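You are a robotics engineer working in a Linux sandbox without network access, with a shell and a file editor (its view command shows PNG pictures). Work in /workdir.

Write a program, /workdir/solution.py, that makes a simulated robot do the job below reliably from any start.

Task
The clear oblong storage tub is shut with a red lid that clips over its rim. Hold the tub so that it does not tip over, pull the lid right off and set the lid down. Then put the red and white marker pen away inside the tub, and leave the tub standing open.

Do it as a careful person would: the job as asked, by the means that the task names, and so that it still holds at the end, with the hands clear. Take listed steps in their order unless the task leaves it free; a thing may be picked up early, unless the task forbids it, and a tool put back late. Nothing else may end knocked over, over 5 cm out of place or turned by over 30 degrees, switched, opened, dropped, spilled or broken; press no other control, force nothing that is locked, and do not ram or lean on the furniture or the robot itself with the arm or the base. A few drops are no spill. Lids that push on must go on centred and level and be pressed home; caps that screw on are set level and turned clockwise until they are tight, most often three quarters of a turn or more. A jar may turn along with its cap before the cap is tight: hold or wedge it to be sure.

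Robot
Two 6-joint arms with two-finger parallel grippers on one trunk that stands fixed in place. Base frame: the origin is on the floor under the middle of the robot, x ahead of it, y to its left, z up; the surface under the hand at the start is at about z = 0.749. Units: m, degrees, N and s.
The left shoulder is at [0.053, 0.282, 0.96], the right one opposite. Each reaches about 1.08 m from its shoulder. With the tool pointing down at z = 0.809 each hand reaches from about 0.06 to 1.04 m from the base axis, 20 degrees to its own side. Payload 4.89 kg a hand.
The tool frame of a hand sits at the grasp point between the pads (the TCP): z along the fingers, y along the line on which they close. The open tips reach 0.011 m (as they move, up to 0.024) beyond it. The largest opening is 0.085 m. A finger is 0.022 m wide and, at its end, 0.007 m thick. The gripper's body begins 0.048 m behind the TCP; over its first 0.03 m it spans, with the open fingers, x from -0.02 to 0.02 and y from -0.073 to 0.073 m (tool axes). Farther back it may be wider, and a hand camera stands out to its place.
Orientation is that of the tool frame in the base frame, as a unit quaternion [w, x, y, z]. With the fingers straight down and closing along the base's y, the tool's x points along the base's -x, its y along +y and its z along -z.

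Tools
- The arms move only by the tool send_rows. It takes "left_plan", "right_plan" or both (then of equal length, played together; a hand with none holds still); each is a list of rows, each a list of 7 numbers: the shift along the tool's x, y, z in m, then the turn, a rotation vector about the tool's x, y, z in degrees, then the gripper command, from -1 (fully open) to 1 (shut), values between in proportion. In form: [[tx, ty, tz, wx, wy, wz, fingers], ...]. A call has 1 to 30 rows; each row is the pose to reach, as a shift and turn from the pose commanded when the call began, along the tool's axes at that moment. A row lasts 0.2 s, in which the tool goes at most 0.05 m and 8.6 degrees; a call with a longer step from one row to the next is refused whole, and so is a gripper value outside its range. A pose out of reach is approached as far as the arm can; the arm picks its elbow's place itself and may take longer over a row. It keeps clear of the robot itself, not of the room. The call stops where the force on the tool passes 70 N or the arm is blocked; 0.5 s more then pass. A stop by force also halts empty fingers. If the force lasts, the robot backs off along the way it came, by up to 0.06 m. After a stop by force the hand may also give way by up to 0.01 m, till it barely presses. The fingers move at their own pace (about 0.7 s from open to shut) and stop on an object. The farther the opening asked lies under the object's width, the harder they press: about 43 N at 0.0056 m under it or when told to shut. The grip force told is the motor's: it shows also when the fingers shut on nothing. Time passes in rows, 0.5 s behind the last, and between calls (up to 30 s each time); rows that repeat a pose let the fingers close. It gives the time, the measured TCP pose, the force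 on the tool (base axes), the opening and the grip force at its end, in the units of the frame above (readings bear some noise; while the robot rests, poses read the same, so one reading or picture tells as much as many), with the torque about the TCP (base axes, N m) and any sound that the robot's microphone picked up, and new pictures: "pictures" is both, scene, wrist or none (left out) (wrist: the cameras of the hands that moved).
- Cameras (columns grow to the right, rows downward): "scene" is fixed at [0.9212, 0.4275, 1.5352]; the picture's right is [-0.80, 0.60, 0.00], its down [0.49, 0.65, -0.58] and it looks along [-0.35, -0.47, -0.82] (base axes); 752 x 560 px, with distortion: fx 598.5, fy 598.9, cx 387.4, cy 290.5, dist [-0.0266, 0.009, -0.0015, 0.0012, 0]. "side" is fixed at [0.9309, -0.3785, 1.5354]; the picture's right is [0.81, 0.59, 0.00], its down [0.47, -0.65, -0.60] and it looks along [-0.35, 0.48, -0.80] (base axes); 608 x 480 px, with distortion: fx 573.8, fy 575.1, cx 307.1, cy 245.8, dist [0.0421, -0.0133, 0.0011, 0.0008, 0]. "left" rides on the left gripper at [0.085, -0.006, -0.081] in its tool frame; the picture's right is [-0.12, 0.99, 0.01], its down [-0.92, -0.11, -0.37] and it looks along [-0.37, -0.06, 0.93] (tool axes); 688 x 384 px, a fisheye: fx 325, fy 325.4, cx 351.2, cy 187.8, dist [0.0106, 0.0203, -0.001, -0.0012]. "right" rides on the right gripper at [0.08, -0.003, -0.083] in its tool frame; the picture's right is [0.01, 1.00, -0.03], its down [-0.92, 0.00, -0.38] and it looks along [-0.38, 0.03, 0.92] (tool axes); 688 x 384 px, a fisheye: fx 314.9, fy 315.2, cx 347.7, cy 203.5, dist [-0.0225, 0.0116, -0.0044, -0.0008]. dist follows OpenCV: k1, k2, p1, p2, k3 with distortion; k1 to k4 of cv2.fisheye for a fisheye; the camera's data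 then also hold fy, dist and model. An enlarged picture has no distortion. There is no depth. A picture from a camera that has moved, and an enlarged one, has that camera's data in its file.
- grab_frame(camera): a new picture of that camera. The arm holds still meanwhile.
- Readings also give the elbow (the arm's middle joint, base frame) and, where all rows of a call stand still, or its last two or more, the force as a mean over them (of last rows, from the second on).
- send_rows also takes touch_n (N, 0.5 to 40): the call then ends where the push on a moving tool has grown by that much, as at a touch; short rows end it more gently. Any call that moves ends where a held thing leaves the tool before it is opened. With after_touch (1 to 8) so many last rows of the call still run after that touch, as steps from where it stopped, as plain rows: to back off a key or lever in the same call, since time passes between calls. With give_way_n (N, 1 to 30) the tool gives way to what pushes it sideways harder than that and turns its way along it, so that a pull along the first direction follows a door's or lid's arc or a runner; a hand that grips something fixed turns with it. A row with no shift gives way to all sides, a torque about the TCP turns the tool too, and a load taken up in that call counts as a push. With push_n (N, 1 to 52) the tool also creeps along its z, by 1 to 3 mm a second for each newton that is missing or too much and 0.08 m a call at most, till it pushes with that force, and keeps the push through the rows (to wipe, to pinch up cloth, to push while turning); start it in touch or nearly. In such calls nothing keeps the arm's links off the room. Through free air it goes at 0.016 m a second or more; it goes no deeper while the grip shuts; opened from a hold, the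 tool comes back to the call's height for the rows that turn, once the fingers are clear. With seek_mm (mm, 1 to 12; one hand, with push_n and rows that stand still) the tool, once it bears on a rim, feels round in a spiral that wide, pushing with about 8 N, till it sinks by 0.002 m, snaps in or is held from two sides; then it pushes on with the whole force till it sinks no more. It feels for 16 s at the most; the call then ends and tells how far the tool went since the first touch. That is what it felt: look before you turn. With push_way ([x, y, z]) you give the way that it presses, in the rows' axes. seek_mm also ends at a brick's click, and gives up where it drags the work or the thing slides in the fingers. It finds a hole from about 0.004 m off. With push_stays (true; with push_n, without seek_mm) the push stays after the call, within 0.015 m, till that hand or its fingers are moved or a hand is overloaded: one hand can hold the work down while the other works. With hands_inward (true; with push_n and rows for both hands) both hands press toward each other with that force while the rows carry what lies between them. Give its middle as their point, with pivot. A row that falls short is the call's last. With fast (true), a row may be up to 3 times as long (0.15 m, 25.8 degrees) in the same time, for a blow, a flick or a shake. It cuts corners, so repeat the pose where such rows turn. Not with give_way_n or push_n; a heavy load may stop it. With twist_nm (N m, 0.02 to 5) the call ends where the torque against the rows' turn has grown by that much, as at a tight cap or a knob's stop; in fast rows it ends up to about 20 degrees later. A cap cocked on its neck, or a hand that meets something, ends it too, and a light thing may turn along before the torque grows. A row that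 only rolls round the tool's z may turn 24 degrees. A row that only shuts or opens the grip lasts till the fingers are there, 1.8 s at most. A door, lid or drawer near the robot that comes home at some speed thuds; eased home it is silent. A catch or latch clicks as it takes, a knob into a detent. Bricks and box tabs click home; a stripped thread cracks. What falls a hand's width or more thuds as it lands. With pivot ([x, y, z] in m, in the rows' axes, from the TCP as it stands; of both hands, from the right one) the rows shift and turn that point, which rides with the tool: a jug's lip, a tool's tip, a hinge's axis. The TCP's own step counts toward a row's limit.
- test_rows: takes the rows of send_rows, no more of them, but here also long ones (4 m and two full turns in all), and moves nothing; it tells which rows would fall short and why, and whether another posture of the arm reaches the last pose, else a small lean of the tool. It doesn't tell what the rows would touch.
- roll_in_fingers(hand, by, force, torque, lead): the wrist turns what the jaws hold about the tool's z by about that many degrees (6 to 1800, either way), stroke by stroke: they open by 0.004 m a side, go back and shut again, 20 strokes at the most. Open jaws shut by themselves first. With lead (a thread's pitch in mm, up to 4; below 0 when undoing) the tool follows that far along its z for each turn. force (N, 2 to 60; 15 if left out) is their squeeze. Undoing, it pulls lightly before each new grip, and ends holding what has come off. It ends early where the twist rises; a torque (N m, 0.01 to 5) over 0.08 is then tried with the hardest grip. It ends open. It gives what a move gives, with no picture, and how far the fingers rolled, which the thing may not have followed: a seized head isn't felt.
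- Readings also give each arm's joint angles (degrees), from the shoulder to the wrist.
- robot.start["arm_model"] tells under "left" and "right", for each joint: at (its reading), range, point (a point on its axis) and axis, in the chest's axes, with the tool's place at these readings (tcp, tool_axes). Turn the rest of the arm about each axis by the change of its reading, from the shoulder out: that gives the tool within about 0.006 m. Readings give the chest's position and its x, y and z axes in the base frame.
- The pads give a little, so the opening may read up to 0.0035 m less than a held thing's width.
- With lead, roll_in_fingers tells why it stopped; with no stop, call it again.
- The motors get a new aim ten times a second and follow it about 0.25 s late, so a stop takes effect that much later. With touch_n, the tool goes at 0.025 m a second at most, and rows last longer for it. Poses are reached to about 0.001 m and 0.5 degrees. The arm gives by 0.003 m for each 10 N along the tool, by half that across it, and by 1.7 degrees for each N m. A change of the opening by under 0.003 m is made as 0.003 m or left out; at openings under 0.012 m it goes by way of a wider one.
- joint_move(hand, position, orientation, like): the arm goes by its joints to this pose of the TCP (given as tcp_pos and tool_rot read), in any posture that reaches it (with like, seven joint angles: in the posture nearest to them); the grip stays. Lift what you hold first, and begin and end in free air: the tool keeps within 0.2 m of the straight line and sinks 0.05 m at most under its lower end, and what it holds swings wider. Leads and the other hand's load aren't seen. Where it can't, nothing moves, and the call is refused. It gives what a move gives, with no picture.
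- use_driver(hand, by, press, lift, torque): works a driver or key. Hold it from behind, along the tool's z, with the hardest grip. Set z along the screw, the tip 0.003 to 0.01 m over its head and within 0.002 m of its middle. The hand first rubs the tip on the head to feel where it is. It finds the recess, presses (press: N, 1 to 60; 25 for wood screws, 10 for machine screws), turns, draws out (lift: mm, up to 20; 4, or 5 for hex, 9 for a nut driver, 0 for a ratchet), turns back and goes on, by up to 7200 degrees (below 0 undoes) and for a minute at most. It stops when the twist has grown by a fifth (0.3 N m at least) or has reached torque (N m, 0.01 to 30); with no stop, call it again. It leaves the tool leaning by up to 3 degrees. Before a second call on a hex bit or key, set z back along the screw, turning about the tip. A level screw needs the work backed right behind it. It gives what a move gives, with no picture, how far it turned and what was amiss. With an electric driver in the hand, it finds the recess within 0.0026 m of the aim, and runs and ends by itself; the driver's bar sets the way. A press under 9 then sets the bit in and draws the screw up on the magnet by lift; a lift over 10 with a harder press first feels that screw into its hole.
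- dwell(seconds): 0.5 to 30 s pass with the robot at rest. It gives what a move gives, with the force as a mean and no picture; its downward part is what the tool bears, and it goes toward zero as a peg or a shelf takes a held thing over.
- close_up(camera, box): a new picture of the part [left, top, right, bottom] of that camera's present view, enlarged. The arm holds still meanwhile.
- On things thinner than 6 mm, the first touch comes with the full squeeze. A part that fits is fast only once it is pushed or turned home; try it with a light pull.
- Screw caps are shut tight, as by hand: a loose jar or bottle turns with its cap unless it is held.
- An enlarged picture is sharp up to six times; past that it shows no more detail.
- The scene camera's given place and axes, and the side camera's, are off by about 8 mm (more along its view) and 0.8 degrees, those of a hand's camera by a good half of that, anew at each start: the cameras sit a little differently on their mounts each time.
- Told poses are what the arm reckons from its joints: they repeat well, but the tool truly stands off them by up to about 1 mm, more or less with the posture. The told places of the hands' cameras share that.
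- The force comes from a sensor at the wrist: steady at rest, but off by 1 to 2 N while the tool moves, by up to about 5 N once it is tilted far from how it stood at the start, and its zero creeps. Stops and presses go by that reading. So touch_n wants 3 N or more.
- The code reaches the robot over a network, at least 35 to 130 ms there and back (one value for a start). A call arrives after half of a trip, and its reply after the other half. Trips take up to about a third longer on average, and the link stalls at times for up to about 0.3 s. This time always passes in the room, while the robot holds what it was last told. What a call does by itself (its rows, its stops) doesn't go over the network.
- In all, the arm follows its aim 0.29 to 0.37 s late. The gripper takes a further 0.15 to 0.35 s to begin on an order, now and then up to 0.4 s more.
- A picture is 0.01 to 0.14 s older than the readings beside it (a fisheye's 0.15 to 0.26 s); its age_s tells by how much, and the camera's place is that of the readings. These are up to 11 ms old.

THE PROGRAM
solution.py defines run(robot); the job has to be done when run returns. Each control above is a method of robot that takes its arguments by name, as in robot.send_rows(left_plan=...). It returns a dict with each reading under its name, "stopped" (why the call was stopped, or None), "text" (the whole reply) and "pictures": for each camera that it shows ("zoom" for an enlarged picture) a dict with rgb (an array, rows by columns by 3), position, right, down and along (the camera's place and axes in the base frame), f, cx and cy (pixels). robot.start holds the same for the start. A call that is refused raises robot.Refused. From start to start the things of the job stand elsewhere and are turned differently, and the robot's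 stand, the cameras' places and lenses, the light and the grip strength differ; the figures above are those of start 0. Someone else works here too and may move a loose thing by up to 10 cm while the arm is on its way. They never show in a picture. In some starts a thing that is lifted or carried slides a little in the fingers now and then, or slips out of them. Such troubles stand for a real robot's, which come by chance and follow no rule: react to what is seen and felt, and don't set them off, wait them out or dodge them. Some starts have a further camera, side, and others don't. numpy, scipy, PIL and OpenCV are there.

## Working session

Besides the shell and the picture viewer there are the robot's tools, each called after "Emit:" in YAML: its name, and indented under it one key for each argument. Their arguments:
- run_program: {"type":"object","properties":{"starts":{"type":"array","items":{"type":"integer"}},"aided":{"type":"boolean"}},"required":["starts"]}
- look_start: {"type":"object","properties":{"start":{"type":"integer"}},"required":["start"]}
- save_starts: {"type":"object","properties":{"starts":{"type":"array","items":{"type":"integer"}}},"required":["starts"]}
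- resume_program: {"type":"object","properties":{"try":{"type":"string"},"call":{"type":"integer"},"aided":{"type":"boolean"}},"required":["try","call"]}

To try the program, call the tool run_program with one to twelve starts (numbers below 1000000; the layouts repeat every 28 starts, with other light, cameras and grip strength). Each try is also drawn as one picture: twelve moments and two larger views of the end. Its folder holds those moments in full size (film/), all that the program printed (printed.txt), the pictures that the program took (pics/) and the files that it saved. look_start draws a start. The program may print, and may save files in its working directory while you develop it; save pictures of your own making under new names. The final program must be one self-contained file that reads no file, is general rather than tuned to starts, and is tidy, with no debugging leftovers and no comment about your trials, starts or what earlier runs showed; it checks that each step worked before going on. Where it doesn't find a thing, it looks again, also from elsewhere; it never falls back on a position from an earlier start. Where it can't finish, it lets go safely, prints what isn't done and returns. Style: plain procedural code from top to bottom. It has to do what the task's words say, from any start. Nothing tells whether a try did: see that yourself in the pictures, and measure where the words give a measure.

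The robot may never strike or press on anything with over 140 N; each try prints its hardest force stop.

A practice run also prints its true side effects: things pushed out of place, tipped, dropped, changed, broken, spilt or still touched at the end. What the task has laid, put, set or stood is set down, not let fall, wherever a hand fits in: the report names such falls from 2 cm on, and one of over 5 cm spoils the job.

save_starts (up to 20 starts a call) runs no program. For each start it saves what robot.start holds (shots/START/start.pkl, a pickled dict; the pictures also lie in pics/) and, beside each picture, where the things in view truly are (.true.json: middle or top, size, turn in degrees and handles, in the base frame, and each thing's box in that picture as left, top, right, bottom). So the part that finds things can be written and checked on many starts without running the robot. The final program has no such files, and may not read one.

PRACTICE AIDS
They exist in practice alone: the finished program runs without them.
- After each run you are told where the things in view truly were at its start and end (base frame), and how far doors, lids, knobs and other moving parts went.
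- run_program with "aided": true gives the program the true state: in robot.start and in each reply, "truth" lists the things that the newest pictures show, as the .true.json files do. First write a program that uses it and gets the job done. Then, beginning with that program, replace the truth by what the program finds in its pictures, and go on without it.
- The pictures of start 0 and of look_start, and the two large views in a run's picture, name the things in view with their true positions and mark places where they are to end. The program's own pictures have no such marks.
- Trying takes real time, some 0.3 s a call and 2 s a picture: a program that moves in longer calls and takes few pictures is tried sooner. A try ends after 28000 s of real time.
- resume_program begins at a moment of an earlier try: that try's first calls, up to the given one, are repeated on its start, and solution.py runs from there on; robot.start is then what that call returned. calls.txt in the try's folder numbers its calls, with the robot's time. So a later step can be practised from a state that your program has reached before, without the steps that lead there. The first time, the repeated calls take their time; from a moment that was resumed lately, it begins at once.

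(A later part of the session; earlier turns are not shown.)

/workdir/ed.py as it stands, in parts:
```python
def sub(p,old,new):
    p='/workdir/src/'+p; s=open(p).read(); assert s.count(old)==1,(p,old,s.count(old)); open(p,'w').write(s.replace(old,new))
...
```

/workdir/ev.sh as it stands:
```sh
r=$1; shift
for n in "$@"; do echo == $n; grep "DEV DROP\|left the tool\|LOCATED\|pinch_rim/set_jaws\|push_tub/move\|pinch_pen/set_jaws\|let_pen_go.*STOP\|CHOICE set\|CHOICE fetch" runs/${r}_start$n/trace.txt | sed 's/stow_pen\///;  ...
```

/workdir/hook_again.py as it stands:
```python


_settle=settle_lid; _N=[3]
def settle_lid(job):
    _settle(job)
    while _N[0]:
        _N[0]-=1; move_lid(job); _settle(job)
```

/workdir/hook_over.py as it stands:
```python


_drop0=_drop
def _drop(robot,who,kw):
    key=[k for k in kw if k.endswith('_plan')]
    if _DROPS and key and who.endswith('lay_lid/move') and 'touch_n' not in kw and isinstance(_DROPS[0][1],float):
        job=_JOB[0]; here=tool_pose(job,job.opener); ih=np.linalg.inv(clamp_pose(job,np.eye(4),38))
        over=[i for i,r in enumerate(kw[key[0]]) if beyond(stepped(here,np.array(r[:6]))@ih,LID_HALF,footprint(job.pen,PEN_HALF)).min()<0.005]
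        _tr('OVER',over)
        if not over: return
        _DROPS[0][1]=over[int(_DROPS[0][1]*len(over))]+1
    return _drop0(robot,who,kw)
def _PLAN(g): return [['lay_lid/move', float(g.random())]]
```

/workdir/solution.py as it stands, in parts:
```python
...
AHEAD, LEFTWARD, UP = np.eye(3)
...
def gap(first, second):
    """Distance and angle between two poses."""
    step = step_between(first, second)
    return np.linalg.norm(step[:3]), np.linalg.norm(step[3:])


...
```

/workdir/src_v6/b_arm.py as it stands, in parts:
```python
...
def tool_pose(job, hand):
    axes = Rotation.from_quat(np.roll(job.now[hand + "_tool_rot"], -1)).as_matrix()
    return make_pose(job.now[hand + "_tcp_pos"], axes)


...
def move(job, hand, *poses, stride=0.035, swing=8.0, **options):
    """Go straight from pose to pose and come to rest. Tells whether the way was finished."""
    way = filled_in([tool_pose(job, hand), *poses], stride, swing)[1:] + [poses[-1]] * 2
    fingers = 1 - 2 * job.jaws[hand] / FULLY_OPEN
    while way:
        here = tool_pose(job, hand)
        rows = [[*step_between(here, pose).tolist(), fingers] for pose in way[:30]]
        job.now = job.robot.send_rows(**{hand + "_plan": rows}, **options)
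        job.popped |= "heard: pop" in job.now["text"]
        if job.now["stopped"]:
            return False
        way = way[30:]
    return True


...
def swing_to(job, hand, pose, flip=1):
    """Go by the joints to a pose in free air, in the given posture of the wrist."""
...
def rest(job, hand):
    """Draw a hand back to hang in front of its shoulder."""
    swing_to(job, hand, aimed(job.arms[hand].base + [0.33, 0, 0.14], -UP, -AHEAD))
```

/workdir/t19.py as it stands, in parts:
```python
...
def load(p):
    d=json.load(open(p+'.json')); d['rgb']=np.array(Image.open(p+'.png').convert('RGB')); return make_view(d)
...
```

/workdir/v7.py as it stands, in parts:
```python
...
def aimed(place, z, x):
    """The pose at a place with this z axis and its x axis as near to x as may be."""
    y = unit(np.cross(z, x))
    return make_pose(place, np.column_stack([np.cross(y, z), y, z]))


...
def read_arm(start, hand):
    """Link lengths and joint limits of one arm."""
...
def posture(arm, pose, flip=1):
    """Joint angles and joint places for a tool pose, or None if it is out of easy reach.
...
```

```bash
cd /workdir && for n in 150 1 13 6; do echo == $n; grep -v "fit \|sight " runs/073_start$n/trace.txt | tail -n 14 | cut -c1-210; done
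```

```text
== 150
77 set_lid_down/settle_lid/settle_lid/move_lid/move l t 161.0 [0.5017, -0.3503, 0.7945] F [-0.1, 0.2, 1.6] w 0.0121 STOP stopped in row 18 (left hand): the force on the tool changed by as much as was asked; the
78 set_lid_down/settle_lid/settle_lid/move_lid/set_jaws l t 162.7 [0.5016, -0.3492, 0.7944] F [0.3, 0.2, 0.8] w 0.0355  
79 set_lid_down/settle_lid/settle_lid/move_lid/rise_open/move l t 164.2 [0.5008, -0.3476, 0.8262] F [0.2, 0.0, 0.5] w 0.0355  
80 set_lid_down/settle_lid/settle_lid/move_lid/rise_open/set_jaws l t 166.1 [0.5008, -0.3476, 0.8261] F [0.3, 0.0, 0.2] w 0.0848  
81 set_lid_down/settle_lid/settle_lid/locate/locate/view_from_above/look_down/swing_to l t 168.6 [0.3652, -0.1765, 0.9826] F [1.3, 0.5, 0.8] w 0.0848  
83 set_lid_down/settle_lid/settle_lid/locate/locate/view_from_above/look_down/take_view left
84 set_lid_down/settle_lid/settle_lid/locate/locate/view_from_above/look_down/swing_to l t 172.6 [0.5624, -0.2247, 1.0588] F [0.1, 0.1, 0.5] w 0.0848  
86 set_lid_down/settle_lid/settle_lid/locate/locate/view_from_above/look_down/take_view left
     LOCATED lid [ 0.5415 -0.3193  0.7612] yaw 128.6 pitch -3.7 tilt 4 | true [0.541, -0.319, 0.769] -52.0 tilt 3 z [0.756, 0.783]
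     CHOICE reach down to a loose thing ['left', 1.0, 0.0, -15.0, 0.0] room 0.018 0.1s
88 let_go/set_jaws l t 177.0 [0.5623, -0.2248, 1.0591] F [-0.3, -0.3, 0.4] w 0.0848  
89 let_go/move l t 181.1 [0.5612, -0.2231, 1.134] F [0.0, 0.1, -0.2] w 0.0848  
90 let_go/set_jaws r t 182.4 [0.39, -0.4198, 1.0999] F [-0.8, 0.2, -0.4] w 0.0852  
91 let_go/move r t 187.5 [0.3897, -0.4198, 1.1995] F [-0.5, -0.2, 0.4] w 0.0852  
== 1
62 set_lid_down/settle_lid/settle_lid/move_lid/move l t 139.8 [0.5028, -0.3232, 0.7982] F [-0.8, -0.2, 0.6] w 0.0128 STOP stopped in row 19 (left hand): the force on the tool changed by as much as was asked; th
63 set_lid_down/settle_lid/settle_lid/move_lid/set_jaws l t 141.8 [0.5028, -0.3233, 0.7984] F [-0.8, -0.3, 0.3] w 0.0364  
64 set_lid_down/settle_lid/settle_lid/move_lid/rise_open/move l t 144.7 [0.4885, -0.3085, 0.9051] F [-0.8, 0.0, -0.4] w 0.0364  
65 set_lid_down/settle_lid/settle_lid/move_lid/rise_open/set_jaws l t 146.8 [0.4886, -0.3085, 0.9051] F [-0.5, 0.1, -0.3] w 0.0852  
66 set_lid_down/settle_lid/settle_lid/locate/locate/view_from_above/look_down/swing_to l t 148.8 [0.3897, -0.182, 1.0186] F [-0.2, -0.4, 0.5] w 0.0852  
68 set_lid_down/settle_lid/settle_lid/locate/locate/view_from_above/look_down/take_view left
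69 set_lid_down/settle_lid/settle_lid/locate/locate/view_from_above/look_down/swing_to l t 152.8 [0.56, -0.2027, 1.0609] F [-1.7, -0.1, 0.2] w 0.0852  
71 set_lid_down/settle_lid/settle_lid/locate/locate/view_from_above/look_down/take_view left
     LOCATED lid [ 0.5358 -0.2913  0.76  ] yaw 133.8 pitch -3.6 tilt 4 | true [0.537, -0.293, 0.768] -46.0 tilt 3 z [0.755, 0.782]
     CHOICE reach down to a loose thing ['left', 1.0, 0.0, -15.0, 0.0] room 0.015 0.1s
73 let_go/set_jaws l t 159.5 [0.56, -0.2028, 1.0606] F [-0.6, 0.0, 0.3] w 0.0852  
74 let_go/move l t 164.8 [0.5595, -0.2027, 1.1605] F [-0.6, -0.3, -0.4] w 0.0852  
75 let_go/set_jaws r t 166.2 [0.3901, -0.4198, 1.0998] F [-0.4, -0.4, 0.0] w 0.0852  
76 let_go/move r t 171.5 [0.39, -0.42, 1.1998] F [-0.5, -0.2, -0.2] w 0.0852  
== 13
65 set_lid_down/settle_lid/settle_lid/move_lid/move l t 138.7 [0.4967, -0.3357, 0.7938] F [0.7, 0.3, 0.1] w 0.012 STOP stopped in row 18 (left hand): the force on the tool changed by as much as was asked; the c
66 set_lid_down/settle_lid/settle_lid/move_lid/set_jaws l t 140.8 [0.4967, -0.3357, 0.7938] F [0.8, 0.3, 0.1] w 0.0355  
67 set_lid_down/settle_lid/settle_lid/move_lid/rise_open/move l t 142.4 [0.4939, -0.3333, 0.8256] F [0.9, 0.3, -0.4] w 0.0355  
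68 set_lid_down/settle_lid/settle_lid/move_lid/rise_open/set_jaws l t 144.6 [0.4939, -0.3333, 0.8256] F [1.0, 0.4, -0.6] w 0.0853  
69 set_lid_down/settle_lid/settle_lid/locate/locate/view_from_above/look_down/swing_to l t 147.2 [0.3348, -0.1946, 0.9657] F [0.7, -0.6, 1.1] w 0.0853  
71 set_lid_down/settle_lid/settle_lid/locate/locate/view_from_above/look_down/take_view left
72 set_lid_down/settle_lid/settle_lid/locate/locate/view_from_above/look_down/swing_to l t 151.6 [0.523, -0.1794, 1.0348] F [-0.7, -0.2, -0.2] w 0.0853  
74 set_lid_down/settle_lid/settle_lid/locate/locate/view_from_above/look_down/take_view left
     LOCATED lid [ 0.535  -0.3008  0.755 ] yaw 134.0 pitch -3.6 tilt 4 | true [0.535, -0.3, 0.763] -46.0 tilt 3 z [0.749, 0.776]
     CHOICE reach down to a loose thing ['left', 1.0, 0.0, -15.0, 0.0] room 0.018 0.1s
76 let_go/set_jaws r t 156.4 [0.39, -0.42, 1.0999] F [0.2, -0.7, 0.3] w 0.0848  
77 let_go/move r t 161.6 [0.3899, -0.4203, 1.1996] F [-0.4, 0.1, -0.7] w 0.0848  
78 let_go/set_jaws l t 163.1 [0.523, -0.1795, 1.0347] F [-0.8, -0.3, -0.2] w 0.0853  
79 let_go/move l t 168.5 [0.5235, -0.179, 1.1344] F [0.0, 0.0, -0.2] w 0.0853  
== 6
     LOCATED lid [ 0.6245 -0.0855  0.7562] yaw 89.2 pitch -2.6 tilt 9 | true [0.627, -0.084, 0.766] -91.0 tilt 9 z [0.746, 0.786]
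     CHOICE reach down to a loose thing ['left', 1.0, 0.0, -10.0, 0.0] room 0.019 0.1s
57 set_lid_down/settle_lid/settle_lid/move_lid/pinch_rim/hover_over/swing_to l t 116.5 [0.6034, -0.1115, 0.9171] F [-0.1, -0.2, -0.1] w 0.0852  
59 set_lid_down/settle_lid/settle_lid/move_lid/pinch_rim/hover_over/travel/move l t 120.1 [0.5762, -0.0839, 0.8272] F [-0.1, -0.2, -1.0] w 0.0364  
60 set_lid_down/settle_lid/settle_lid/move_lid/pinch_rim/move l t 123.7 [0.5822, -0.0837, 0.7935] F [-0.1, -0.1, 0.5] w 0.0364 STOP stopped in row 15 (left hand): the force on the tool changed by as much as was
61 set_lid_down/settle_lid/settle_lid/move_lid/pinch_rim/set_jaws l t 125.4 [0.5829, -0.0843, 0.7985] F [-0.2, -0.4, 10.1] w 0.0137  
     CHOICE set the lid down [0.56, 0.12, 0.0] room 0.026 0.3s
62 set_lid_down/settle_lid/settle_lid/move_lid/move l t 130.9 [0.4367, -0.2931, 0.8387] F [-0.1, 0.8, -0.9] w 0.0132  
63 set_lid_down/settle_lid/settle_lid/move_lid/move l t 132.0 [0.4364, -0.2939, 0.8378] F [-0.1, 0.5, -0.9] w 0.0132  
65 let_go/move l t 135.6 [0.4364, -0.2947, 0.7898] F [0.3, -0.2, -1.3] w 0.0127 STOP stopped in row 15 (left hand): the force on the tool changed by as much as was asked; the commanded pose now lies on the row'
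66 let_go/set_jaws l t 137.3 [0.4364, -0.2946, 0.79] F [0.2, -0.1, -1.2] w 0.0244  
67 let_go/move l t 139.0 [0.4335, -0.2962, 0.8096] F [-0.1, 0.0, -1.0] w 0.0244  
68 let_go/set_jaws r t 140.3 [0.3897, -0.4203, 1.1001] F [-0.9, 0.0, 1.1] w 0.0852  
69 let_go/move r t 145.6 [0.3896, -0.4201, 1.1997] F [0.0, -0.3, 0.7] w 0.0852  
```

```bash
cd /workdir && sh ev.sh 073 150 1 5 13 16 22 26 | grep -v "CHOICE\|w 0.03[56]"
```

```text
== 150
36 lay_lid/move r [0.5962, -0.1906, 0.844] w 0.0 STOP DEV DROP 
     lid [0.703, -0.176, 0.774] -88.0 tilt 9 z [0.755, 0.793]
60 settle_lid/settle_lid/move_lid/pinch_rim/set_jaws l [0.6589, -0.1746, 0.8052] w 0.0133  
61 settle_lid/settle_lid/move_lid/move l [0.5476, -0.2986, 0.8438] w 0.0 STOP stopped in row 16 (left hand): the he
     lid [0.595, -0.258, 0.775] -67.0 tilt 10 z [0.754, 0.795]
75 settle_lid/settle_lid/move_lid/pinch_rim/set_jaws l [0.5513, -0.2768, 0.7944] w 0.0121  
     lid [0.541, -0.319, 0.769] -52.0 tilt 3 z [0.756, 0.783]
== 1
36 lay_lid/move r [0.5972, -0.1573, 0.8416] w 0.0 STOP DEV DROP 
     lid [0.682, -0.15, 0.774] -88.0 tilt 8 z [0.755, 0.792]
60 settle_lid/settle_lid/move_lid/pinch_rim/set_jaws l [0.6378, -0.1515, 0.8048] w 0.0136  
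     lid [0.537, -0.293, 0.768] -46.0 tilt 3 z [0.755, 0.782]
== 5
38 lay_lid/move r [0.575, -0.1184, 0.8331] w 0.0 STOP DEV DROP 
     lid [0.666, -0.114, 0.767] -90.0 tilt 13 z [0.745, 0.788]
61 settle_lid/settle_lid/move_lid/pinch_rim/set_jaws l [0.6239, -0.1141, 0.7957] w 0.0119  
     lid [0.565, -0.232, 0.759] -44.0 tilt 3 z [0.746, 0.773]
77 settle_lid/move_lid/pinch_rim/set_jaws l [0.5308, -0.2674, 0.7846] w 0.013  
     lid [0.568, -0.232, 0.759] -45.0 tilt 3 z [0.746, 0.773]
93 settle_lid/move_lid/pinch_rim/set_jaws l [0.5331, -0.2666, 0.7848] w 0.013  
94 settle_lid/move_lid/move l [0.5313, -0.267, 0.8262] w 0.0 STOP stopped in row 5 (left hand): the held thing left
     lid [0.567, -0.238, 0.759] -44.0 tilt 3 z [0.746, 0.773]
108 settle_lid/move_lid/pinch_rim/set_jaws l [0.5333, -0.2742, 0.7845] w 0.013  
109 settle_lid/move_lid/move l [0.532, -0.268, 0.8257] w 0.0 STOP stopped in row 5 (left hand): the held thing left
     lid [0.566, -0.241, 0.759] -44.0 tilt 3 z [0.746, 0.773]
     pen [0.64, -0.098, 0.755] -84.0 tilt 0 z [0.746, 0.764]
134 pinch_pen/set_jaws l [0.6411, -0.098, 0.7699] w 0.0169  
139 put_pen_in/let_pen_go/move l [0.8511, 0.105, 0.784] w 0.0166 TOUCH 21
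     pen [0.849, 0.105, 0.759] -55.0 tilt 0 z [0.75, 0.768]
== 13
39 lay_lid/move r [0.6026, -0.119, 0.8366] w 0.0 STOP DEV DROP 
     lid [0.707, -0.102, 0.772] -68.0 tilt 10 z [0.749, 0.794]
63 settle_lid/settle_lid/move_lid/pinch_rim/set_jaws l [0.6616, -0.1192, 0.7941] w 0.0125  
     lid [0.535, -0.3, 0.763] -46.0 tilt 3 z [0.749, 0.776]
== 16
36 lay_lid/move r [0.709, 0.0516, 0.8879] w 0.0 STOP DEV DROP 
     lid [0.759, 0.119, 0.768] -26.0 tilt 9 z [0.745, 0.791]
60 settle_lid/settle_lid/move_lid/pinch_rim/set_jaws l [0.7367, 0.0775, 0.7962] w 0.0133  
     lid [0.677, -0.1, 0.767] -43.0 tilt 3 z [0.753, 0.78]
76 settle_lid/move_lid/pinch_rim/set_jaws l [0.6449, -0.1357, 0.7928] w 0.0129  
     lid [0.676, -0.1, 0.767] -43.0 tilt 3 z [0.753, 0.78]
92 settle_lid/move_lid/pinch_rim/set_jaws l [0.6434, -0.1343, 0.7923] w 0.0129  
     lid [0.677, -0.099, 0.767] -42.0 tilt 3 z [0.753, 0.78]
108 settle_lid/move_lid/pinch_rim/set_jaws l [0.6453, -0.1341, 0.7925] w 0.0129  
     lid [0.677, -0.099, 0.767] -43.0 tilt 3 z [0.753, 0.78]
     pen [0.8, 0.012, 0.762] 72.0 tilt 36 z [0.748, 0.775]
135 pinch_pen/set_jaws l [0.7996, 0.015, 0.7791] w 0.0163  
140 put_pen_in/let_pen_go/move l [0.8746, 0.1762, 0.7935] w 0.0163 TOUCH 20
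     pen [0.875, 0.175, 0.766] 148.0 tilt 18 z [0.754, 0.778]
== 22
37 lay_lid/move r [0.6431, -0.1143, 0.8395] w 0.0 STOP DEV DROP 
     lid [0.726, -0.106, 0.77] -80.0 tilt 9 z [0.751, 0.79]
61 settle_lid/settle_lid/move_lid/pinch_rim/set_jaws l [0.6779, -0.1145, 0.7915] w 0.0124  
     lid [0.666, -0.203, 0.766] -63.0 tilt 3 z [0.752, 0.779]
77 settle_lid/move_lid/pinch_rim/set_jaws l [0.6231, -0.2246, 0.7914] w 0.0128  
     lid [0.666, -0.203, 0.766] -63.0 tilt 3 z [0.752, 0.779]
93 settle_lid/move_lid/pinch_rim/set_jaws l [0.6228, -0.224, 0.7913] w 0.0128  
94 settle_lid/move_lid/move l [0.6208, -0.2248, 0.832] w 0.0 STOP stopped in row 6 (left hand): the held thing left
     lid [0.656, -0.213, 0.766] -69.0 tilt 3 z [0.752, 0.779]
108 settle_lid/move_lid/pinch_rim/set_jaws l [0.6108, -0.2302, 0.7915] w 0.0128  
109 settle_lid/move_lid/move l [0.6202, -0.2247, 0.8323] w 0.0 STOP stopped in row 5 (left hand): the held thing le
     lid [0.664, -0.212, 0.766] -68.0 tilt 3 z [0.752, 0.779]
     pen [0.822, -0.125, 0.761] -175.0 tilt 0 z [0.752, 0.77]
134 pinch_pen/set_jaws l [0.819, -0.1268, 0.778] w 0.0164  
139 put_pen_in/let_pen_go/move l [0.8879, 0.0563, 0.7926] w 0.0164 TOUCH 20
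     pen [0.891, 0.054, 0.765] 130.0 tilt 0 z [0.756, 0.774]
== 26
35 lay_lid/move r [0.6871, 0.0195, 0.8745] w 0.0 STOP DEV DROP 
     lid [0.776, 0.047, 0.763] -15.0 tilt 7 z [0.743, 0.782]
58 settle_lid/settle_lid/move_lid/pinch_rim/set_jaws l [0.7611, 0.004, 0.7911] w 0.0129  
     lid [0.669, -0.08, 0.759] -41.0 tilt 3 z [0.746, 0.773]
74 settle_lid/move_lid/pinch_rim/set_jaws l [0.6385, -0.1165, 0.7838] w 0.0129  
     lid [0.668, -0.077, 0.759] -41.0 tilt 3 z [0.746, 0.773]
90 settle_lid/move_lid/pinch_rim/set_jaws l [0.6367, -0.1131, 0.7838] w 0.0129  
     lid [0.669, -0.077, 0.759] -41.0 tilt 3 z [0.746, 0.773]
106 settle_lid/move_lid/pinch_rim/set_jaws l [0.6378, -0.1129, 0.7836] w 0.0129  
     lid [0.669, -0.078, 0.759] -42.0 tilt 3 z [0.746, 0.773]
     pen [0.814, 0.001, 0.756] -69.0 tilt 54 z [0.742, 0.769]
133 pinch_pen/set_jaws l [0.8147, 0.0032, 0.7698] w 0.0168  
137 put_pen_in/let_pen_go/move l [0.8367, 0.1716, 0.7835] w 0.0165 TOUCH 20
     pen [0.836, 0.17, 0.76] -47.0 tilt 54 z [0.746, 0.773]
```

View /workdir/runs/073_start6/film.png

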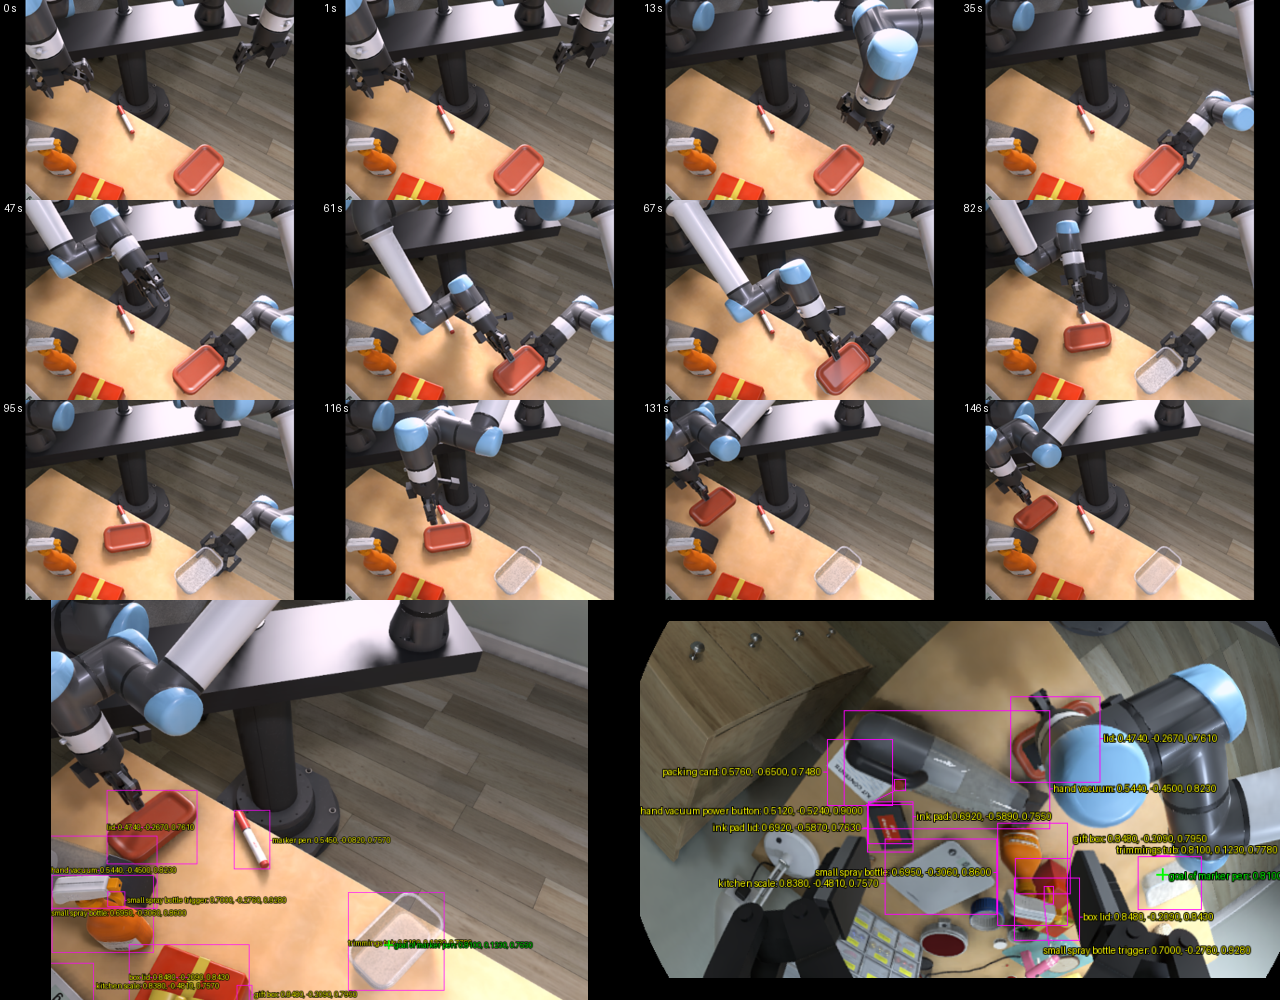

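```bash
cd /workdir && cat ed.py && python - <<'E'
import pickle,numpy as np,importlib.util
sp=importlib.util.spec_from_file_location('s','v7.py'); s=importlib.util.module_from_spec(sp); sp.loader.exec_module(s)
import glob
st=pickle.load(open(sorted(glob.glob('shots/*/start.pkl'))[0],'rb'))
np.set_printoptions(precision=3,suppress=True,linewidth=200)
for h in s.HANDS:
    a=s.read_arm(st,h); print(a.base,a.offset,a.upper,a.fore,a.link,a.tool,a.limits.T)
    for d in [(0.33,0,0.14),(0.3,0,0.36),(0.28,0,0.36),(0.25,0,0.36),(0.3,0,0.42)]:
        p=s.posture(a,s.aimed(a.base+d,-s.UP,-s.AHEAD))
        print(h,d,None if p is None else (p.joints,p.elbow,p.cuff,p.knuckle))
E
```

```text
def sub(p,old,new):
    p='/workdir/src/'+p; s=open(p).read(); assert s.count(old)==1,(p,old,s.count(old)); open(p,'w').write(s.replace(old,new))
def between(p,a,b,new):
    p='/workdir/src/'+p; s=open(p).read(); i=s.index(a); j=s.index(b,i) if b else len(s); open(p,'w').write(s[:i]+new+s[j:])
[0.06 0.42 0.96] -0.13402642144422397 0.42500039292843916 0.39200397702528755 0.09996921598732486 0.24208651999784317 [[-170.  -95.    0.    2.  -66. -170. -175.]
 [ 170.  112.    0.  164.  273.  170.  175.]]
left (0.33, 0, 0.14) (array([-23.963, -26.617,   0.   , 116.306,  89.689,  90.   , -23.963]), array([-0.114,  0.343,  1.34 ]), array([0.244, 0.502, 1.342]), array([0.299, 0.379, 1.342]))
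left (0.3, 0, 0.36) (array([-26.536, -22.534,   0.   ,  80.223,  57.688,  90.   , -26.536]), array([-0.085,  0.347,  1.353]), array([0.211, 0.495, 1.562]), array([0.271, 0.375, 1.562]))
left (0.28, 0, 0.36) (array([-28.598, -25.118,   0.   ,  81.458,  56.339,  90.   , -28.598]), array([-0.098,  0.334,  1.345]), array([0.188, 0.49 , 1.562]), array([0.252, 0.372, 1.562]))
left (0.25, 0, 0.36) (array([-32.419, -29.006,   0.   ,  83.01 ,  54.004,  90.   , -32.419]), array([-0.114,  0.309,  1.332]), array([0.154, 0.479, 1.562]), array([0.226, 0.366, 1.562]))
left (0.3, 0, 0.42) (array([-26.536, -17.499,   0.   ,  66.581,  49.082,  90.   , -26.536]), array([-0.054,  0.363,  1.365]), array([0.211, 0.495, 1.622]), array([0.271, 0.375, 1.622]))
[ 0.06 -0.42  0.96] 0.1340073314411696 0.4249771001676335 0.39202418239828135 0.10006217600607202 0.242088449998152 [[-170.  -95.    0.    2.  -66. -170. -175.]
 [ 170.  112.    0.  164.  273.  170.  175.]]
right (0.33, 0, 0.14) (array([-23.959, -26.634,   0.   , 116.312,  89.677,  90.   , -23.959]), array([-0.114, -0.343,  1.34 ]), array([ 0.244, -0.502,  1.342]), array([ 0.298, -0.379,  1.342]))
right (0.3, 0, 0.36) (array([-26.532, -22.546,   0.   ,  80.227,  57.681,  90.   , -26.532]), array([-0.086, -0.347,  1.353]), array([ 0.211, -0.495,  1.562]), array([ 0.27 , -0.375,  1.562]))
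right (0.28, 0, 0.36) (array([-28.594, -25.13 ,   0.   ,  81.461,  56.331,  90.   , -28.594]), array([-0.099, -0.334,  1.345]), array([ 0.188, -0.49 ,  1.562]), array([ 0.252, -0.372,  1.562]))
right (0.25, 0, 0.36) (array([-32.414, -29.017,   0.   ,  83.012,  53.994,  90.   , -32.414]), array([-0.114, -0.31 ,  1.332]), array([ 0.154, -0.48 ,  1.562]), array([ 0.225, -0.366,  1.562]))
right (0.3, 0, 0.42) (array([-26.532, -17.509,   0.   ,  66.585,  49.075,  90.   , -26.532]), array([-0.054, -0.363,  1.365]), array([ 0.211, -0.495,  1.622]), array([ 0.27 , -0.375,  1.622]))
```

```bash
cd /workdir && python - <<'E'
from ed import *
sub('b_arm.py','''    """Draw a hand back to hang in front of its shoulder."""
    swing_to(job, hand, aimed(job.arms[hand].base + [0.33, 0, 0.14], -UP, -AHEAD))''','''    """Draw a hand back to hang in front of its shoulder, so high that the other arm can pass under it."""
    swing_to(job, hand, aimed(job.arms[hand].base + [0.3, 0, 0.36], -UP, -AHEAD))''')
sub('b_arm.py','''        if job.now["stopped"]:
            return False
        way = way[30:]
''','''        if job.now["stopped"] or (len(way) > 30 and gap(tool_pose(job, hand), way[29])[0] > 0.014):
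            return False
        way = way[30:]
''')
E
grep -n "30" runs/072_start13/calls.txt | head -5; grep "pull_lid_off/move\|lay_lid/move\|put_pen_in/move" runs/072_start13/trace.txt | cut -c1-160
cat src/*.py hook_over.py hook_again.py > solution.py
```

```text
18:18 30.4 s send_rows
19:19 30.6 s grab_frame
30:30 55.2 s send_rows
34 pull_lid_off/move r t 66.9 [0.8252, 0.0808, 0.8757] F [-0.2, 1.1, -0.4] w 0.0205  ['heard: pop']
39 set_lid_down/lay_lid/move r t 75.6 [0.5786, -0.171, 0.8139] F [-1.2, 1.5, -1.5] w 0.0205  
40 set_lid_down/lay_lid/move r t 77.9 [0.5403, -0.2093, 0.8072] F [-1.2, 1.3, -1.7] w 0.0205  
41 set_lid_down/lay_lid/move r t 82.2 [0.54, -0.2097, 0.7769] F [-1.2, 1.2, -0.9] w 0.0205 STOP stopped in row 18 (right hand): the force on the tool changed by
86 stow_pen/advance_pen/put_pen_in/move l t 168.6 [0.7791, 0.0049, 0.8121] F [-0.2, -0.2, -0.2] w 0.0165  
87 stow_pen/advance_pen/put_pen_in/move l t 172.4 [0.8574, 0.1069, 0.8608] F [-0.4, -0.2, -0.2] w 0.0165  
89 stow_pen/advance_pen/put_pen_in/move l t 177.0 [0.8538, 0.1072, 0.8196] F [-0.2, 0.0, 0.4] w 0.0165  
```

Emit:
run_program:
  starts: [150,1,6,13]
  aided: true

```text
start 150: the program ran to its end; ended at 313 s after 158 calls; force stops 0; side effects: none; picture: runs/074_start150/film.png
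truly, at the start (base frame, m): trimmings tub middle [0.868, 0.0, 0.786], turned -50.0 degrees; marker pen middle [0.663, -0.193, 0.765], turned 20.0 degrees; small spray bottle trigger middle [0.729, -0.354, 0.936], turned to -0.0 degrees (shut 0.0, open 20.0); small spray bottle middle [0.757, -0.366, 0.868], turned -22.0 degrees; box lid middle [0.856, -0.269, 0.854], turned -142.0 degrees; gift box middle [0.856, -0.269, 0.805], turned -142.0 degrees; hand vacuum power button middle [0.487, -0.6, 0.908], slid to -0.0 (shut 0.0, open 0.002); kitchen scale tare button middle [0.733, -0.574, 0.775], slid to -0.0 (shut 0.0, open 0.002); hand vacuum middle [0.559, -0.564, 0.831], turned -153.0 degrees; gold sequin jar cap middle [1.004, -0.29, 0.829], turned -148.0 degrees; sequin dish middle [0.931, -0.485, 0.779], turned -174.0 degrees; gold sequin jar middle [1.004, -0.29, 0.794], turned -148.0 degrees; kitchen scale middle [0.827, -0.612, 0.765], turned -145.0 degrees
truly, at the end (base frame, m): trimmings tub middle [0.868, 0.001, 0.786], turned -50.0 degrees; marker pen middle [0.87, 0.0, 0.769], turned 130.0 degrees
truly, parts that move: small spray bottle trigger turns from 0 (shut) to 20 (open) degrees: -0 at the start, -0 to -0 on the way, -0 at the end; hand vacuum power button slides from 0 (shut) to 2 (open) mm: -0 at the start, -0 to -0 on the way, -0 at the end; kitchen scale tare button slides from 0 (shut) to 2 (open) mm: -0 at the start, -0 to -0 on the way, -0 at the end; top pedestal drawer slides from 0 (shut) to 455 (open) mm: 0 at the start, 0 to 0 on the way, 0 at the end; ink pad lid turns from 0 (shut) to 178 (open) degrees: -0 at the start, -0 to -0 on the way, -0 at the end
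The lid lies on the table, and the pen is inside the open tub.

start 1: the program ran to its end; ended at 328 s after 158 calls; force stops 0; side effects: none; picture: runs/074_start1/film.png
truly, at the start (base frame, m): trimmings tub middle [0.865, 0.086, 0.785], turned -35.0 degrees; marker pen middle [0.646, -0.158, 0.764], turned -141.0 degrees; small spray bottle trigger middle [0.82, -0.333, 0.935], turned to -0.0 degrees (shut 0.0, open 20.0); hand vacuum power button middle [0.545, -0.561, 0.907], slid to -0.0 (shut 0.0, open 0.002); lid middle [0.865, 0.086, 0.814], turned -35.0 degrees; hand vacuum middle [0.603, -0.507, 0.831], turned -137.0 degrees
truly, at the end (base frame, m): trimmings tub middle [0.866, 0.086, 0.785], turned -35.0 degrees; marker pen middle [0.867, 0.087, 0.768], turned 145.0 degrees
truly, parts that move: small spray bottle trigger turns from 0 (shut) to 20 (open) degrees: -0 at the start, -0 to -0 on the way, -0 at the end; hand vacuum power button slides from 0 (shut) to 2 (open) mm: -0 at the start, -0 to -0 on the way, -0 at the end; kitchen scale tare button slides from 0 (shut) to 2 (open) mm: -0 at the start, -0 to -0 on the way, -0 at the end; top pedestal drawer slides from 0 (shut) to 455 (open) mm: 0 at the start, 0 to 0 on the way, 0 at the end; ink pad lid turns from 0 (shut) to 178 (open) degrees: -0 at the start, -0 to -0 on the way, -0 at the end
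The lid lies on the table, and the pen is inside the open tub.

start 6: the program ran to its end; ended at 310 s after 157 calls; force stops 0; side effects: none; picture: runs/074_start6/film.png
truly, at the start (base frame, m): trimmings tub middle [0.81, 0.124, 0.778], turned -59.0 degrees; marker pen middle [0.545, -0.082, 0.757], turned -164.0 degrees; small spray bottle trigger middle [0.7, -0.276, 0.928], turned to -0.0 degrees (shut 0.0, open 20.0); small spray bottle middle [0.695, -0.306, 0.86], turned -101.0 degrees; box lid middle [0.848, -0.209, 0.843], turned -122.0 degrees; lid middle [0.81, 0.124, 0.807], turned -59.0 degrees; gift box middle [0.848, -0.209, 0.795], turned -122.0 degrees; hand vacuum power button middle [0.512, -0.524, 0.9], slid to -0.0 (shut 0.0, open 0.002); hand vacuum middle [0.544, -0.45, 0.823], turned -113.0 degrees; kitchen scale tare button middle [0.74, -0.452, 0.767], slid to -0.0 (shut 0.0, open 0.002); gold sequin jar cap middle [0.942, -0.099, 0.821], turned -171.0 degrees; gold sequin jar middle [0.942, -0.099, 0.786], turned -171.0 degrees
truly, at the end (base frame, m): trimmings tub middle [0.81, 0.124, 0.778], turned -58.0 degrees; marker pen middle [0.812, 0.124, 0.76], turned 123.0 degrees
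truly, parts that move: small spray bottle trigger turns from 0 (shut) to 20 (open) degrees: -0 at the start, -0 to -0 on the way, -0 at the end; hand vacuum power button slides from 0 (shut) to 2 (open) mm: -0 at the start, -0 to -0 on the way, -0 at the end; kitchen scale tare button slides from 0 (shut) to 2 (open) mm: -0 at the start, -0 to -0 on the way, -0 at the end; top pedestal drawer slides from 0 (shut) to 455 (open) mm: 0 at the start, 0 to 0 on the way, 0 at the end; ink pad lid turns from 0 (shut) to 178 (open) degrees: -0 at the start, -0 to -0 on the way, -0 at the end
The lid lies on the table, and the pen is inside the open tub.

start 13: the program ran to its end; ended at 351 s after 173 calls; force stops 0; side effects: none; picture: runs/074_start13/film.png
truly, at the start (base frame, m): trimmings tub middle [0.856, 0.107, 0.779], turned -45.0 degrees; marker pen middle [0.71, -0.228, 0.758], turned 72.0 degrees; small spray bottle trigger middle [0.787, -0.295, 0.929], turned to -0.0 degrees (shut 0.0, open 20.0); hand vacuum power button middle [0.576, -0.585, 0.901], slid to -0.0 (shut 0.0, open 0.002); small spray bottle middle [0.812, -0.312, 0.862], turned -35.0 degrees; hand vacuum middle [0.609, -0.511, 0.825], turned -114.0 degrees
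truly, at the end (base frame, m): trimmings tub middle [0.857, 0.106, 0.779], turned -45.0 degrees; marker pen middle [0.728, -0.233, 0.757], turned 47.0 degrees; small spray bottle trigger middle [0.787, -0.295, 0.929], turned to -0.0 degrees (shut 0.0, open 20.0); small spray bottle middle [0.812, -0.312, 0.862], turned -35.0 degrees; lid middle [0.543, -0.283, 0.763], turned -45.0 degrees; box lid middle [0.942, -0.207, 0.844], turned -107.0 degrees; gift box middle [0.942, -0.207, 0.797], turned -107.0 degrees; sequin dish middle [0.996, -0.37, 0.772], turned -169.0 degrees; gold sequin jar cap middle [1.023, -0.103, 0.822], turned -128.0 degrees; gold sequin jar middle [1.023, -0.103, 0.787], turned -128.0 degrees; kitchen scale middle [0.899, -0.503, 0.758], turned -126.0 degrees; hand vacuum middle [0.609, -0.511, 0.825], turned -114.0 degrees; pom-pom dish middle [1.067, -0.274, 0.772], turned -134.0 degrees; ink pad lid middle [0.715, -0.582, 0.765], turned to -0.0 degrees (shut 0.0, open 178.0); ink pad middle [0.717, -0.583, 0.756], turned -125.0 degrees
truly, parts that move: small spray bottle trigger turns from 0 (shut) to 20 (open) degrees: -0 at the start, -0 to -0 on the way, -0 at the end; hand vacuum power button slides from 0 (shut) to 2 (open) mm: -0 at the start, -0 to -0 on the way, -0 at the end; kitchen scale tare button slides from 0 (shut) to 2 (open) mm: -0 at the start, -0 to -0 on the way, -0 at the end; top pedestal drawer slides from 0 (shut) to 455 (open) mm: 0 at the start, 0 to 0 on the way, 0 at the end; ink pad lid turns from 0 (shut) to 178 (open) degrees: -0 at the start, -0 to -0 on the way, -0 at the end
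Stopped, because there is no way to fetch the pen. Not done: putting the pen into the tub, making sure that the lid still lies on the table.
```

```bash
cd /workdir && sh ev.sh 074 150 1 6 13 | grep -v "CHOICE\|w 0.03[56]"
```

```text
== 150
36 lay_lid/move r [0.5902, -0.1983, 0.8432] w 0.0 STOP DEV DROP 
     lid [0.691, -0.179, 0.775] -84.0 tilt 8 z [0.753, 0.798]
60 settle_lid/settle_lid/move_lid/pinch_rim/set_jaws l [0.6463, -0.1805, 0.8054] w 0.0133  
     lid [0.54, -0.324, 0.769] -51.0 tilt 3 z [0.756, 0.783]
76 settle_lid/move_lid/pinch_rim/set_jaws l [0.5037, -0.3537, 0.7941] w 0.0128  
     lid [0.54, -0.32, 0.769] -51.0 tilt 3 z [0.756, 0.783]
92 settle_lid/move_lid/pinch_rim/set_jaws l [0.5035, -0.3507, 0.7943] w 0.0128  
     lid [0.539, -0.321, 0.769] -52.0 tilt 3 z [0.756, 0.783]
108 settle_lid/move_lid/pinch_rim/set_jaws l [0.5021, -0.351, 0.7941] w 0.0128  
     lid [0.54, -0.32, 0.769] -51.0 tilt 3 z [0.756, 0.783]
     pen [0.663, -0.195, 0.765] 19.0 tilt 0 z [0.756, 0.774]
135 pinch_pen/set_jaws l [0.6624, -0.1914, 0.7812] w 0.0168  
140 put_pen_in/let_pen_go/move l [0.8678, 0.0014, 0.7939] w 0.0168 TOUCH 21
     pen [0.87, 0.0, 0.769] 130.0 tilt 0 z [0.76, 0.778]
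== 1
36 lay_lid/move r [0.5976, -0.1577, 0.8416] w 0.0 STOP DEV DROP 
     lid [0.681, -0.149, 0.774] -86.0 tilt 8 z [0.755, 0.792]
60 settle_lid/settle_lid/move_lid/pinch_rim/set_jaws l [0.6365, -0.1508, 0.8048] w 0.0136  
     lid [0.537, -0.292, 0.768] -46.0 tilt 3 z [0.755, 0.782]
76 settle_lid/move_lid/pinch_rim/set_jaws l [0.5002, -0.3254, 0.7934] w 0.0128  
     lid [0.539, -0.292, 0.768] -46.0 tilt 3 z [0.755, 0.782]
92 settle_lid/move_lid/pinch_rim/set_jaws l [0.5019, -0.3252, 0.7932] w 0.0128  
     lid [0.539, -0.291, 0.768] -45.0 tilt 3 z [0.755, 0.782]
108 settle_lid/move_lid/pinch_rim/set_jaws l [0.5017, -0.3238, 0.7938] w 0.0128  
     lid [0.54, -0.293, 0.768] -46.0 tilt 3 z [0.755, 0.782]
     pen [0.643, -0.159, 0.764] -141.0 tilt 0 z [0.755, 0.773]
135 pinch_pen/set_jaws l [0.6431, -0.1594, 0.7791] w 0.0164  
140 put_pen_in/let_pen_go/move l [0.8663, 0.0861, 0.7929] w 0.0164 TOUCH 20
     pen [0.867, 0.087, 0.768] 145.0 tilt 0 z [0.759, 0.777]
== 6
37 lay_lid/move r [0.5367, -0.0873, 0.8356] w 0.0 STOP DEV DROP 
     lid [0.624, -0.085, 0.766] -102.0 tilt 9 z [0.746, 0.786]
61 settle_lid/settle_lid/move_lid/pinch_rim/set_jaws l [0.5792, -0.0765, 0.7983] w 0.0137  
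     lid [0.444, -0.3, 0.761] -45.0 tilt 3 z [0.748, 0.775]
77 settle_lid/move_lid/pinch_rim/set_jaws l [0.4092, -0.3332, 0.7882] w 0.0124  
     lid [0.445, -0.3, 0.761] -45.0 tilt 3 z [0.748, 0.775]
93 settle_lid/move_lid/pinch_rim/set_jaws l [0.4098, -0.3325, 0.7878] w 0.0124  
94 settle_lid/move_lid/move l [0.4096, -0.3331, 0.8306] w 0.0 STOP stopped in row 6 (left hand): the held thing lef
     lid [0.437, -0.315, 0.761] -52.0 tilt 3 z [0.748, 0.775]
108 settle_lid/move_lid/pinch_rim/set_jaws l [0.3984, -0.3447, 0.7881] w 0.0124  
109 settle_lid/move_lid/move l [0.4042, -0.3381, 0.831] w 0.0 STOP stopped in row 5 (left hand): the held thing lef
     lid [0.434, -0.319, 0.761] -51.0 tilt 3 z [0.748, 0.775]
     pen [0.544, -0.079, 0.756] -164.0 tilt 18 z [0.744, 0.768]
134 pinch_pen/set_jaws l [0.5428, -0.0799, 0.7718] w 0.0163  
139 put_pen_in/let_pen_go/move l [0.8107, 0.1213, 0.786] w 0.0163 TOUCH 20
     pen [0.812, 0.124, 0.76] 123.0 tilt 18 z [0.748, 0.772]
== 13
39 lay_lid/move r [0.602, -0.1179, 0.8372] w 0.0 STOP DEV DROP 
     lid [0.693, -0.102, 0.772] -78.0 tilt 11 z [0.745, 0.798]
63 settle_lid/settle_lid/move_lid/pinch_rim/set_jaws l [0.6446, -0.1134, 0.7925] w 0.0  
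     lid [0.701, -0.099, 0.763] -76.0 tilt 3 z [0.749, 0.776]
77 settle_lid/settle_lid/move_lid/pinch_rim/set_jaws l [0.6556, -0.1142, 0.7894] w 0.0125  
78 settle_lid/settle_lid/move_lid/move l [0.641, -0.1333, 0.8296] w 0.0 STOP stopped in row 5 (left hand): the held
     lid [0.696, -0.105, 0.763] -80.0 tilt 3 z [0.749, 0.776]
92 settle_lid/settle_lid/move_lid/pinch_rim/set_jaws l [0.6496, -0.1169, 0.7891] w 0.0127  
     lid [0.541, -0.28, 0.763] -44.0 tilt 3 z [0.749, 0.776]
108 settle_lid/move_lid/pinch_rim/set_jaws l [0.5073, -0.3136, 0.789] w 0.0127  
     lid [0.544, -0.282, 0.763] -45.0 tilt 3 z [0.749, 0.776]
124 settle_lid/move_lid/pinch_rim/set_jaws l [0.5081, -0.3162, 0.7889] w 0.0127  
125 settle_lid/move_lid/move l [0.5065, -0.3176, 0.83] w 0.0 STOP stopped in row 6 (left hand): the held thing left
     lid [0.541, -0.291, 0.763] -51.0 tilt 3 z [0.749, 0.776]
139 settle_lid/move_lid/pinch_rim/set_jaws l [0.5026, -0.3226, 0.7891] w 0.0127  
     lid [0.543, -0.283, 0.763] -45.0 tilt 3 z [0.749, 0.776]
     pen [0.728, -0.232, 0.757] 47.0 tilt 54 z [0.743, 0.771]
166 pinch_pen/set_jaws l [0.7267, -0.2313, 0.7754] w 0.0168  
```

```bash
cd /workdir && tail -n 22 runs/074_start13/trace.txt | cut -c1-220; python - <<'E'
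import pickle,numpy as np,importlib.util,glob
sp=importlib.util.spec_from_file_location('s','v7.py'); s=importlib.util.module_from_spec(sp); sp.loader.exec_module(s)
st=pickle.load(open('shots/13/start.pkl','rb'))
np.set_printoptions(precision=3,suppress=True,linewidth=200)
a=s.read_arm(st,'left')
L=pickle.load(open('runs/074_start13/log.pkl','rb'))
a2=s.read_arm(st,'left'); a2.limits=a2.limits+[-5,5]
for l in L[-2:]:
    p=l[-1]['left']; print(l[0],p[:3,3],s.posture(a,p) is not None, s.posture(a2,p) and s.posture(a2,p).joints)
E
```

```text
     fit pen 2 [ 0.713  -0.5881  0.77  ] yaw 111.3 pitch 34.0 share 0.42  | true [0.728, -0.232, 0.757] 47.0 tilt 54 z [0.743, 0.771]
     fit pen 2 [ 0.7295 -0.2347  0.7516] yaw 42.1 pitch -8.3 share 0.92  | true [0.728, -0.232, 0.757] 47.0 tilt 54 z [0.743, 0.771]
     fit pen 2 [ 0.8603 -0.2634  0.8241] yaw 77.4 pitch 2.8 share 0.36  | true [0.728, -0.232, 0.757] 47.0 tilt 54 z [0.743, 0.771]
     fit pen 2 [ 0.9509 -0.3213  0.8173] yaw 43.7 pitch 19.0 share 0.28  | true [0.728, -0.232, 0.757] 47.0 tilt 54 z [0.743, 0.771]
     fit pen 2 [ 0.5566 -0.257   0.8225] yaw 40.4 pitch 2.6 share 0.14  | true [0.728, -0.232, 0.757] 47.0 tilt 54 z [0.743, 0.771]
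     LOCATED pen [ 0.727  -0.2313  0.7591] yaw 46.8 pitch 0.3 tilt 0 | true [0.728, -0.232, 0.757] 47.0 tilt 54 z [0.743, 0.771]
     CHOICE reach down to a loose thing ['left', 1.0, 0.0, -5.0, 0.0] room 0.020 0.1s
160 stow_pen/advance_pen/pinch_pen/hover_over/swing_to l t 324.2 [0.644, -0.1499, 0.8955] F [-0.2, 0.2, 0.0] w 0.0853  
162 stow_pen/advance_pen/pinch_pen/hover_over/travel/move l t 328.5 [0.7238, -0.2282, 0.8053] F [-0.7, 0.1, 0.4] w 0.0365  
163 stow_pen/advance_pen/pinch_pen/pen_lies_still/take_view left
     close [ 0.727  -0.2313  0.7587] yaw 46.8 pitch -0.0 | true [0.728, -0.232, 0.757] 47.0 tilt 54 z [0.743, 0.771]
     fit pen 1 [ 0.7275 -0.2324  0.7587] yaw 46.9 pitch 0.0 share 0.93  | true [0.728, -0.232, 0.757] 47.0 tilt 54 z [0.743, 0.771]
164 stow_pen/advance_pen/pinch_pen/reach_down/move l t 332.3 [0.7267, -0.2313, 0.775] F [-0.7, 0.2, 0.3] w 0.0365  
165 stow_pen/advance_pen/pinch_pen/pen_lies_still/take_view left
     close [ 0.7282 -0.2317  0.7587] yaw 46.9 pitch 0.0 | true [0.728, -0.232, 0.757] 47.0 tilt 54 z [0.743, 0.771]
     fit pen 1 [ 0.7276 -0.2321  0.7587] yaw 46.9 pitch 0.0 share 0.96  | true [0.728, -0.232, 0.757] 47.0 tilt 54 z [0.743, 0.771]
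166 stow_pen/advance_pen/pinch_pen/set_jaws l t 334.5 [0.7267, -0.2313, 0.7754] F [-0.6, 0.1, 1.3] w 0.0168  
167 let_go/move l t 337.4 [0.7266, -0.2313, 0.7754] F [-0.6, 0.1, 1.2] w 0.0168 STOP stopped in row 3 (left hand): the force on the tool changed by as much as was asked; the commanded pose now lies on the row's line, as 
168 let_go/set_jaws l t 339.2 [0.7266, -0.2313, 0.7754] F [-0.6, 0.2, 0.1] w 0.0293  
169 let_go/move l t 344.4 [0.7204, -0.2256, 0.8751] F [-0.3, 0.1, -0.5] w 0.0293  
170 let_go/set_jaws r t 345.8 [0.36, -0.4201, 1.32] F [-0.8, -0.2, 0.1] w 0.0848  
171 let_go/move r t 351.2 [0.3601, -0.42, 1.4195] F [-0.6, 0.1, -0.3] w 0.0848  
163 [ 0.724 -0.228  0.805] True [ 35.852  73.613   0.     22.502 100.953  89.391 -97.304]
165 [ 0.727 -0.231  0.775] True [ 35.904  76.468   0.     21.095 102.402  89.395 -97.252]
```

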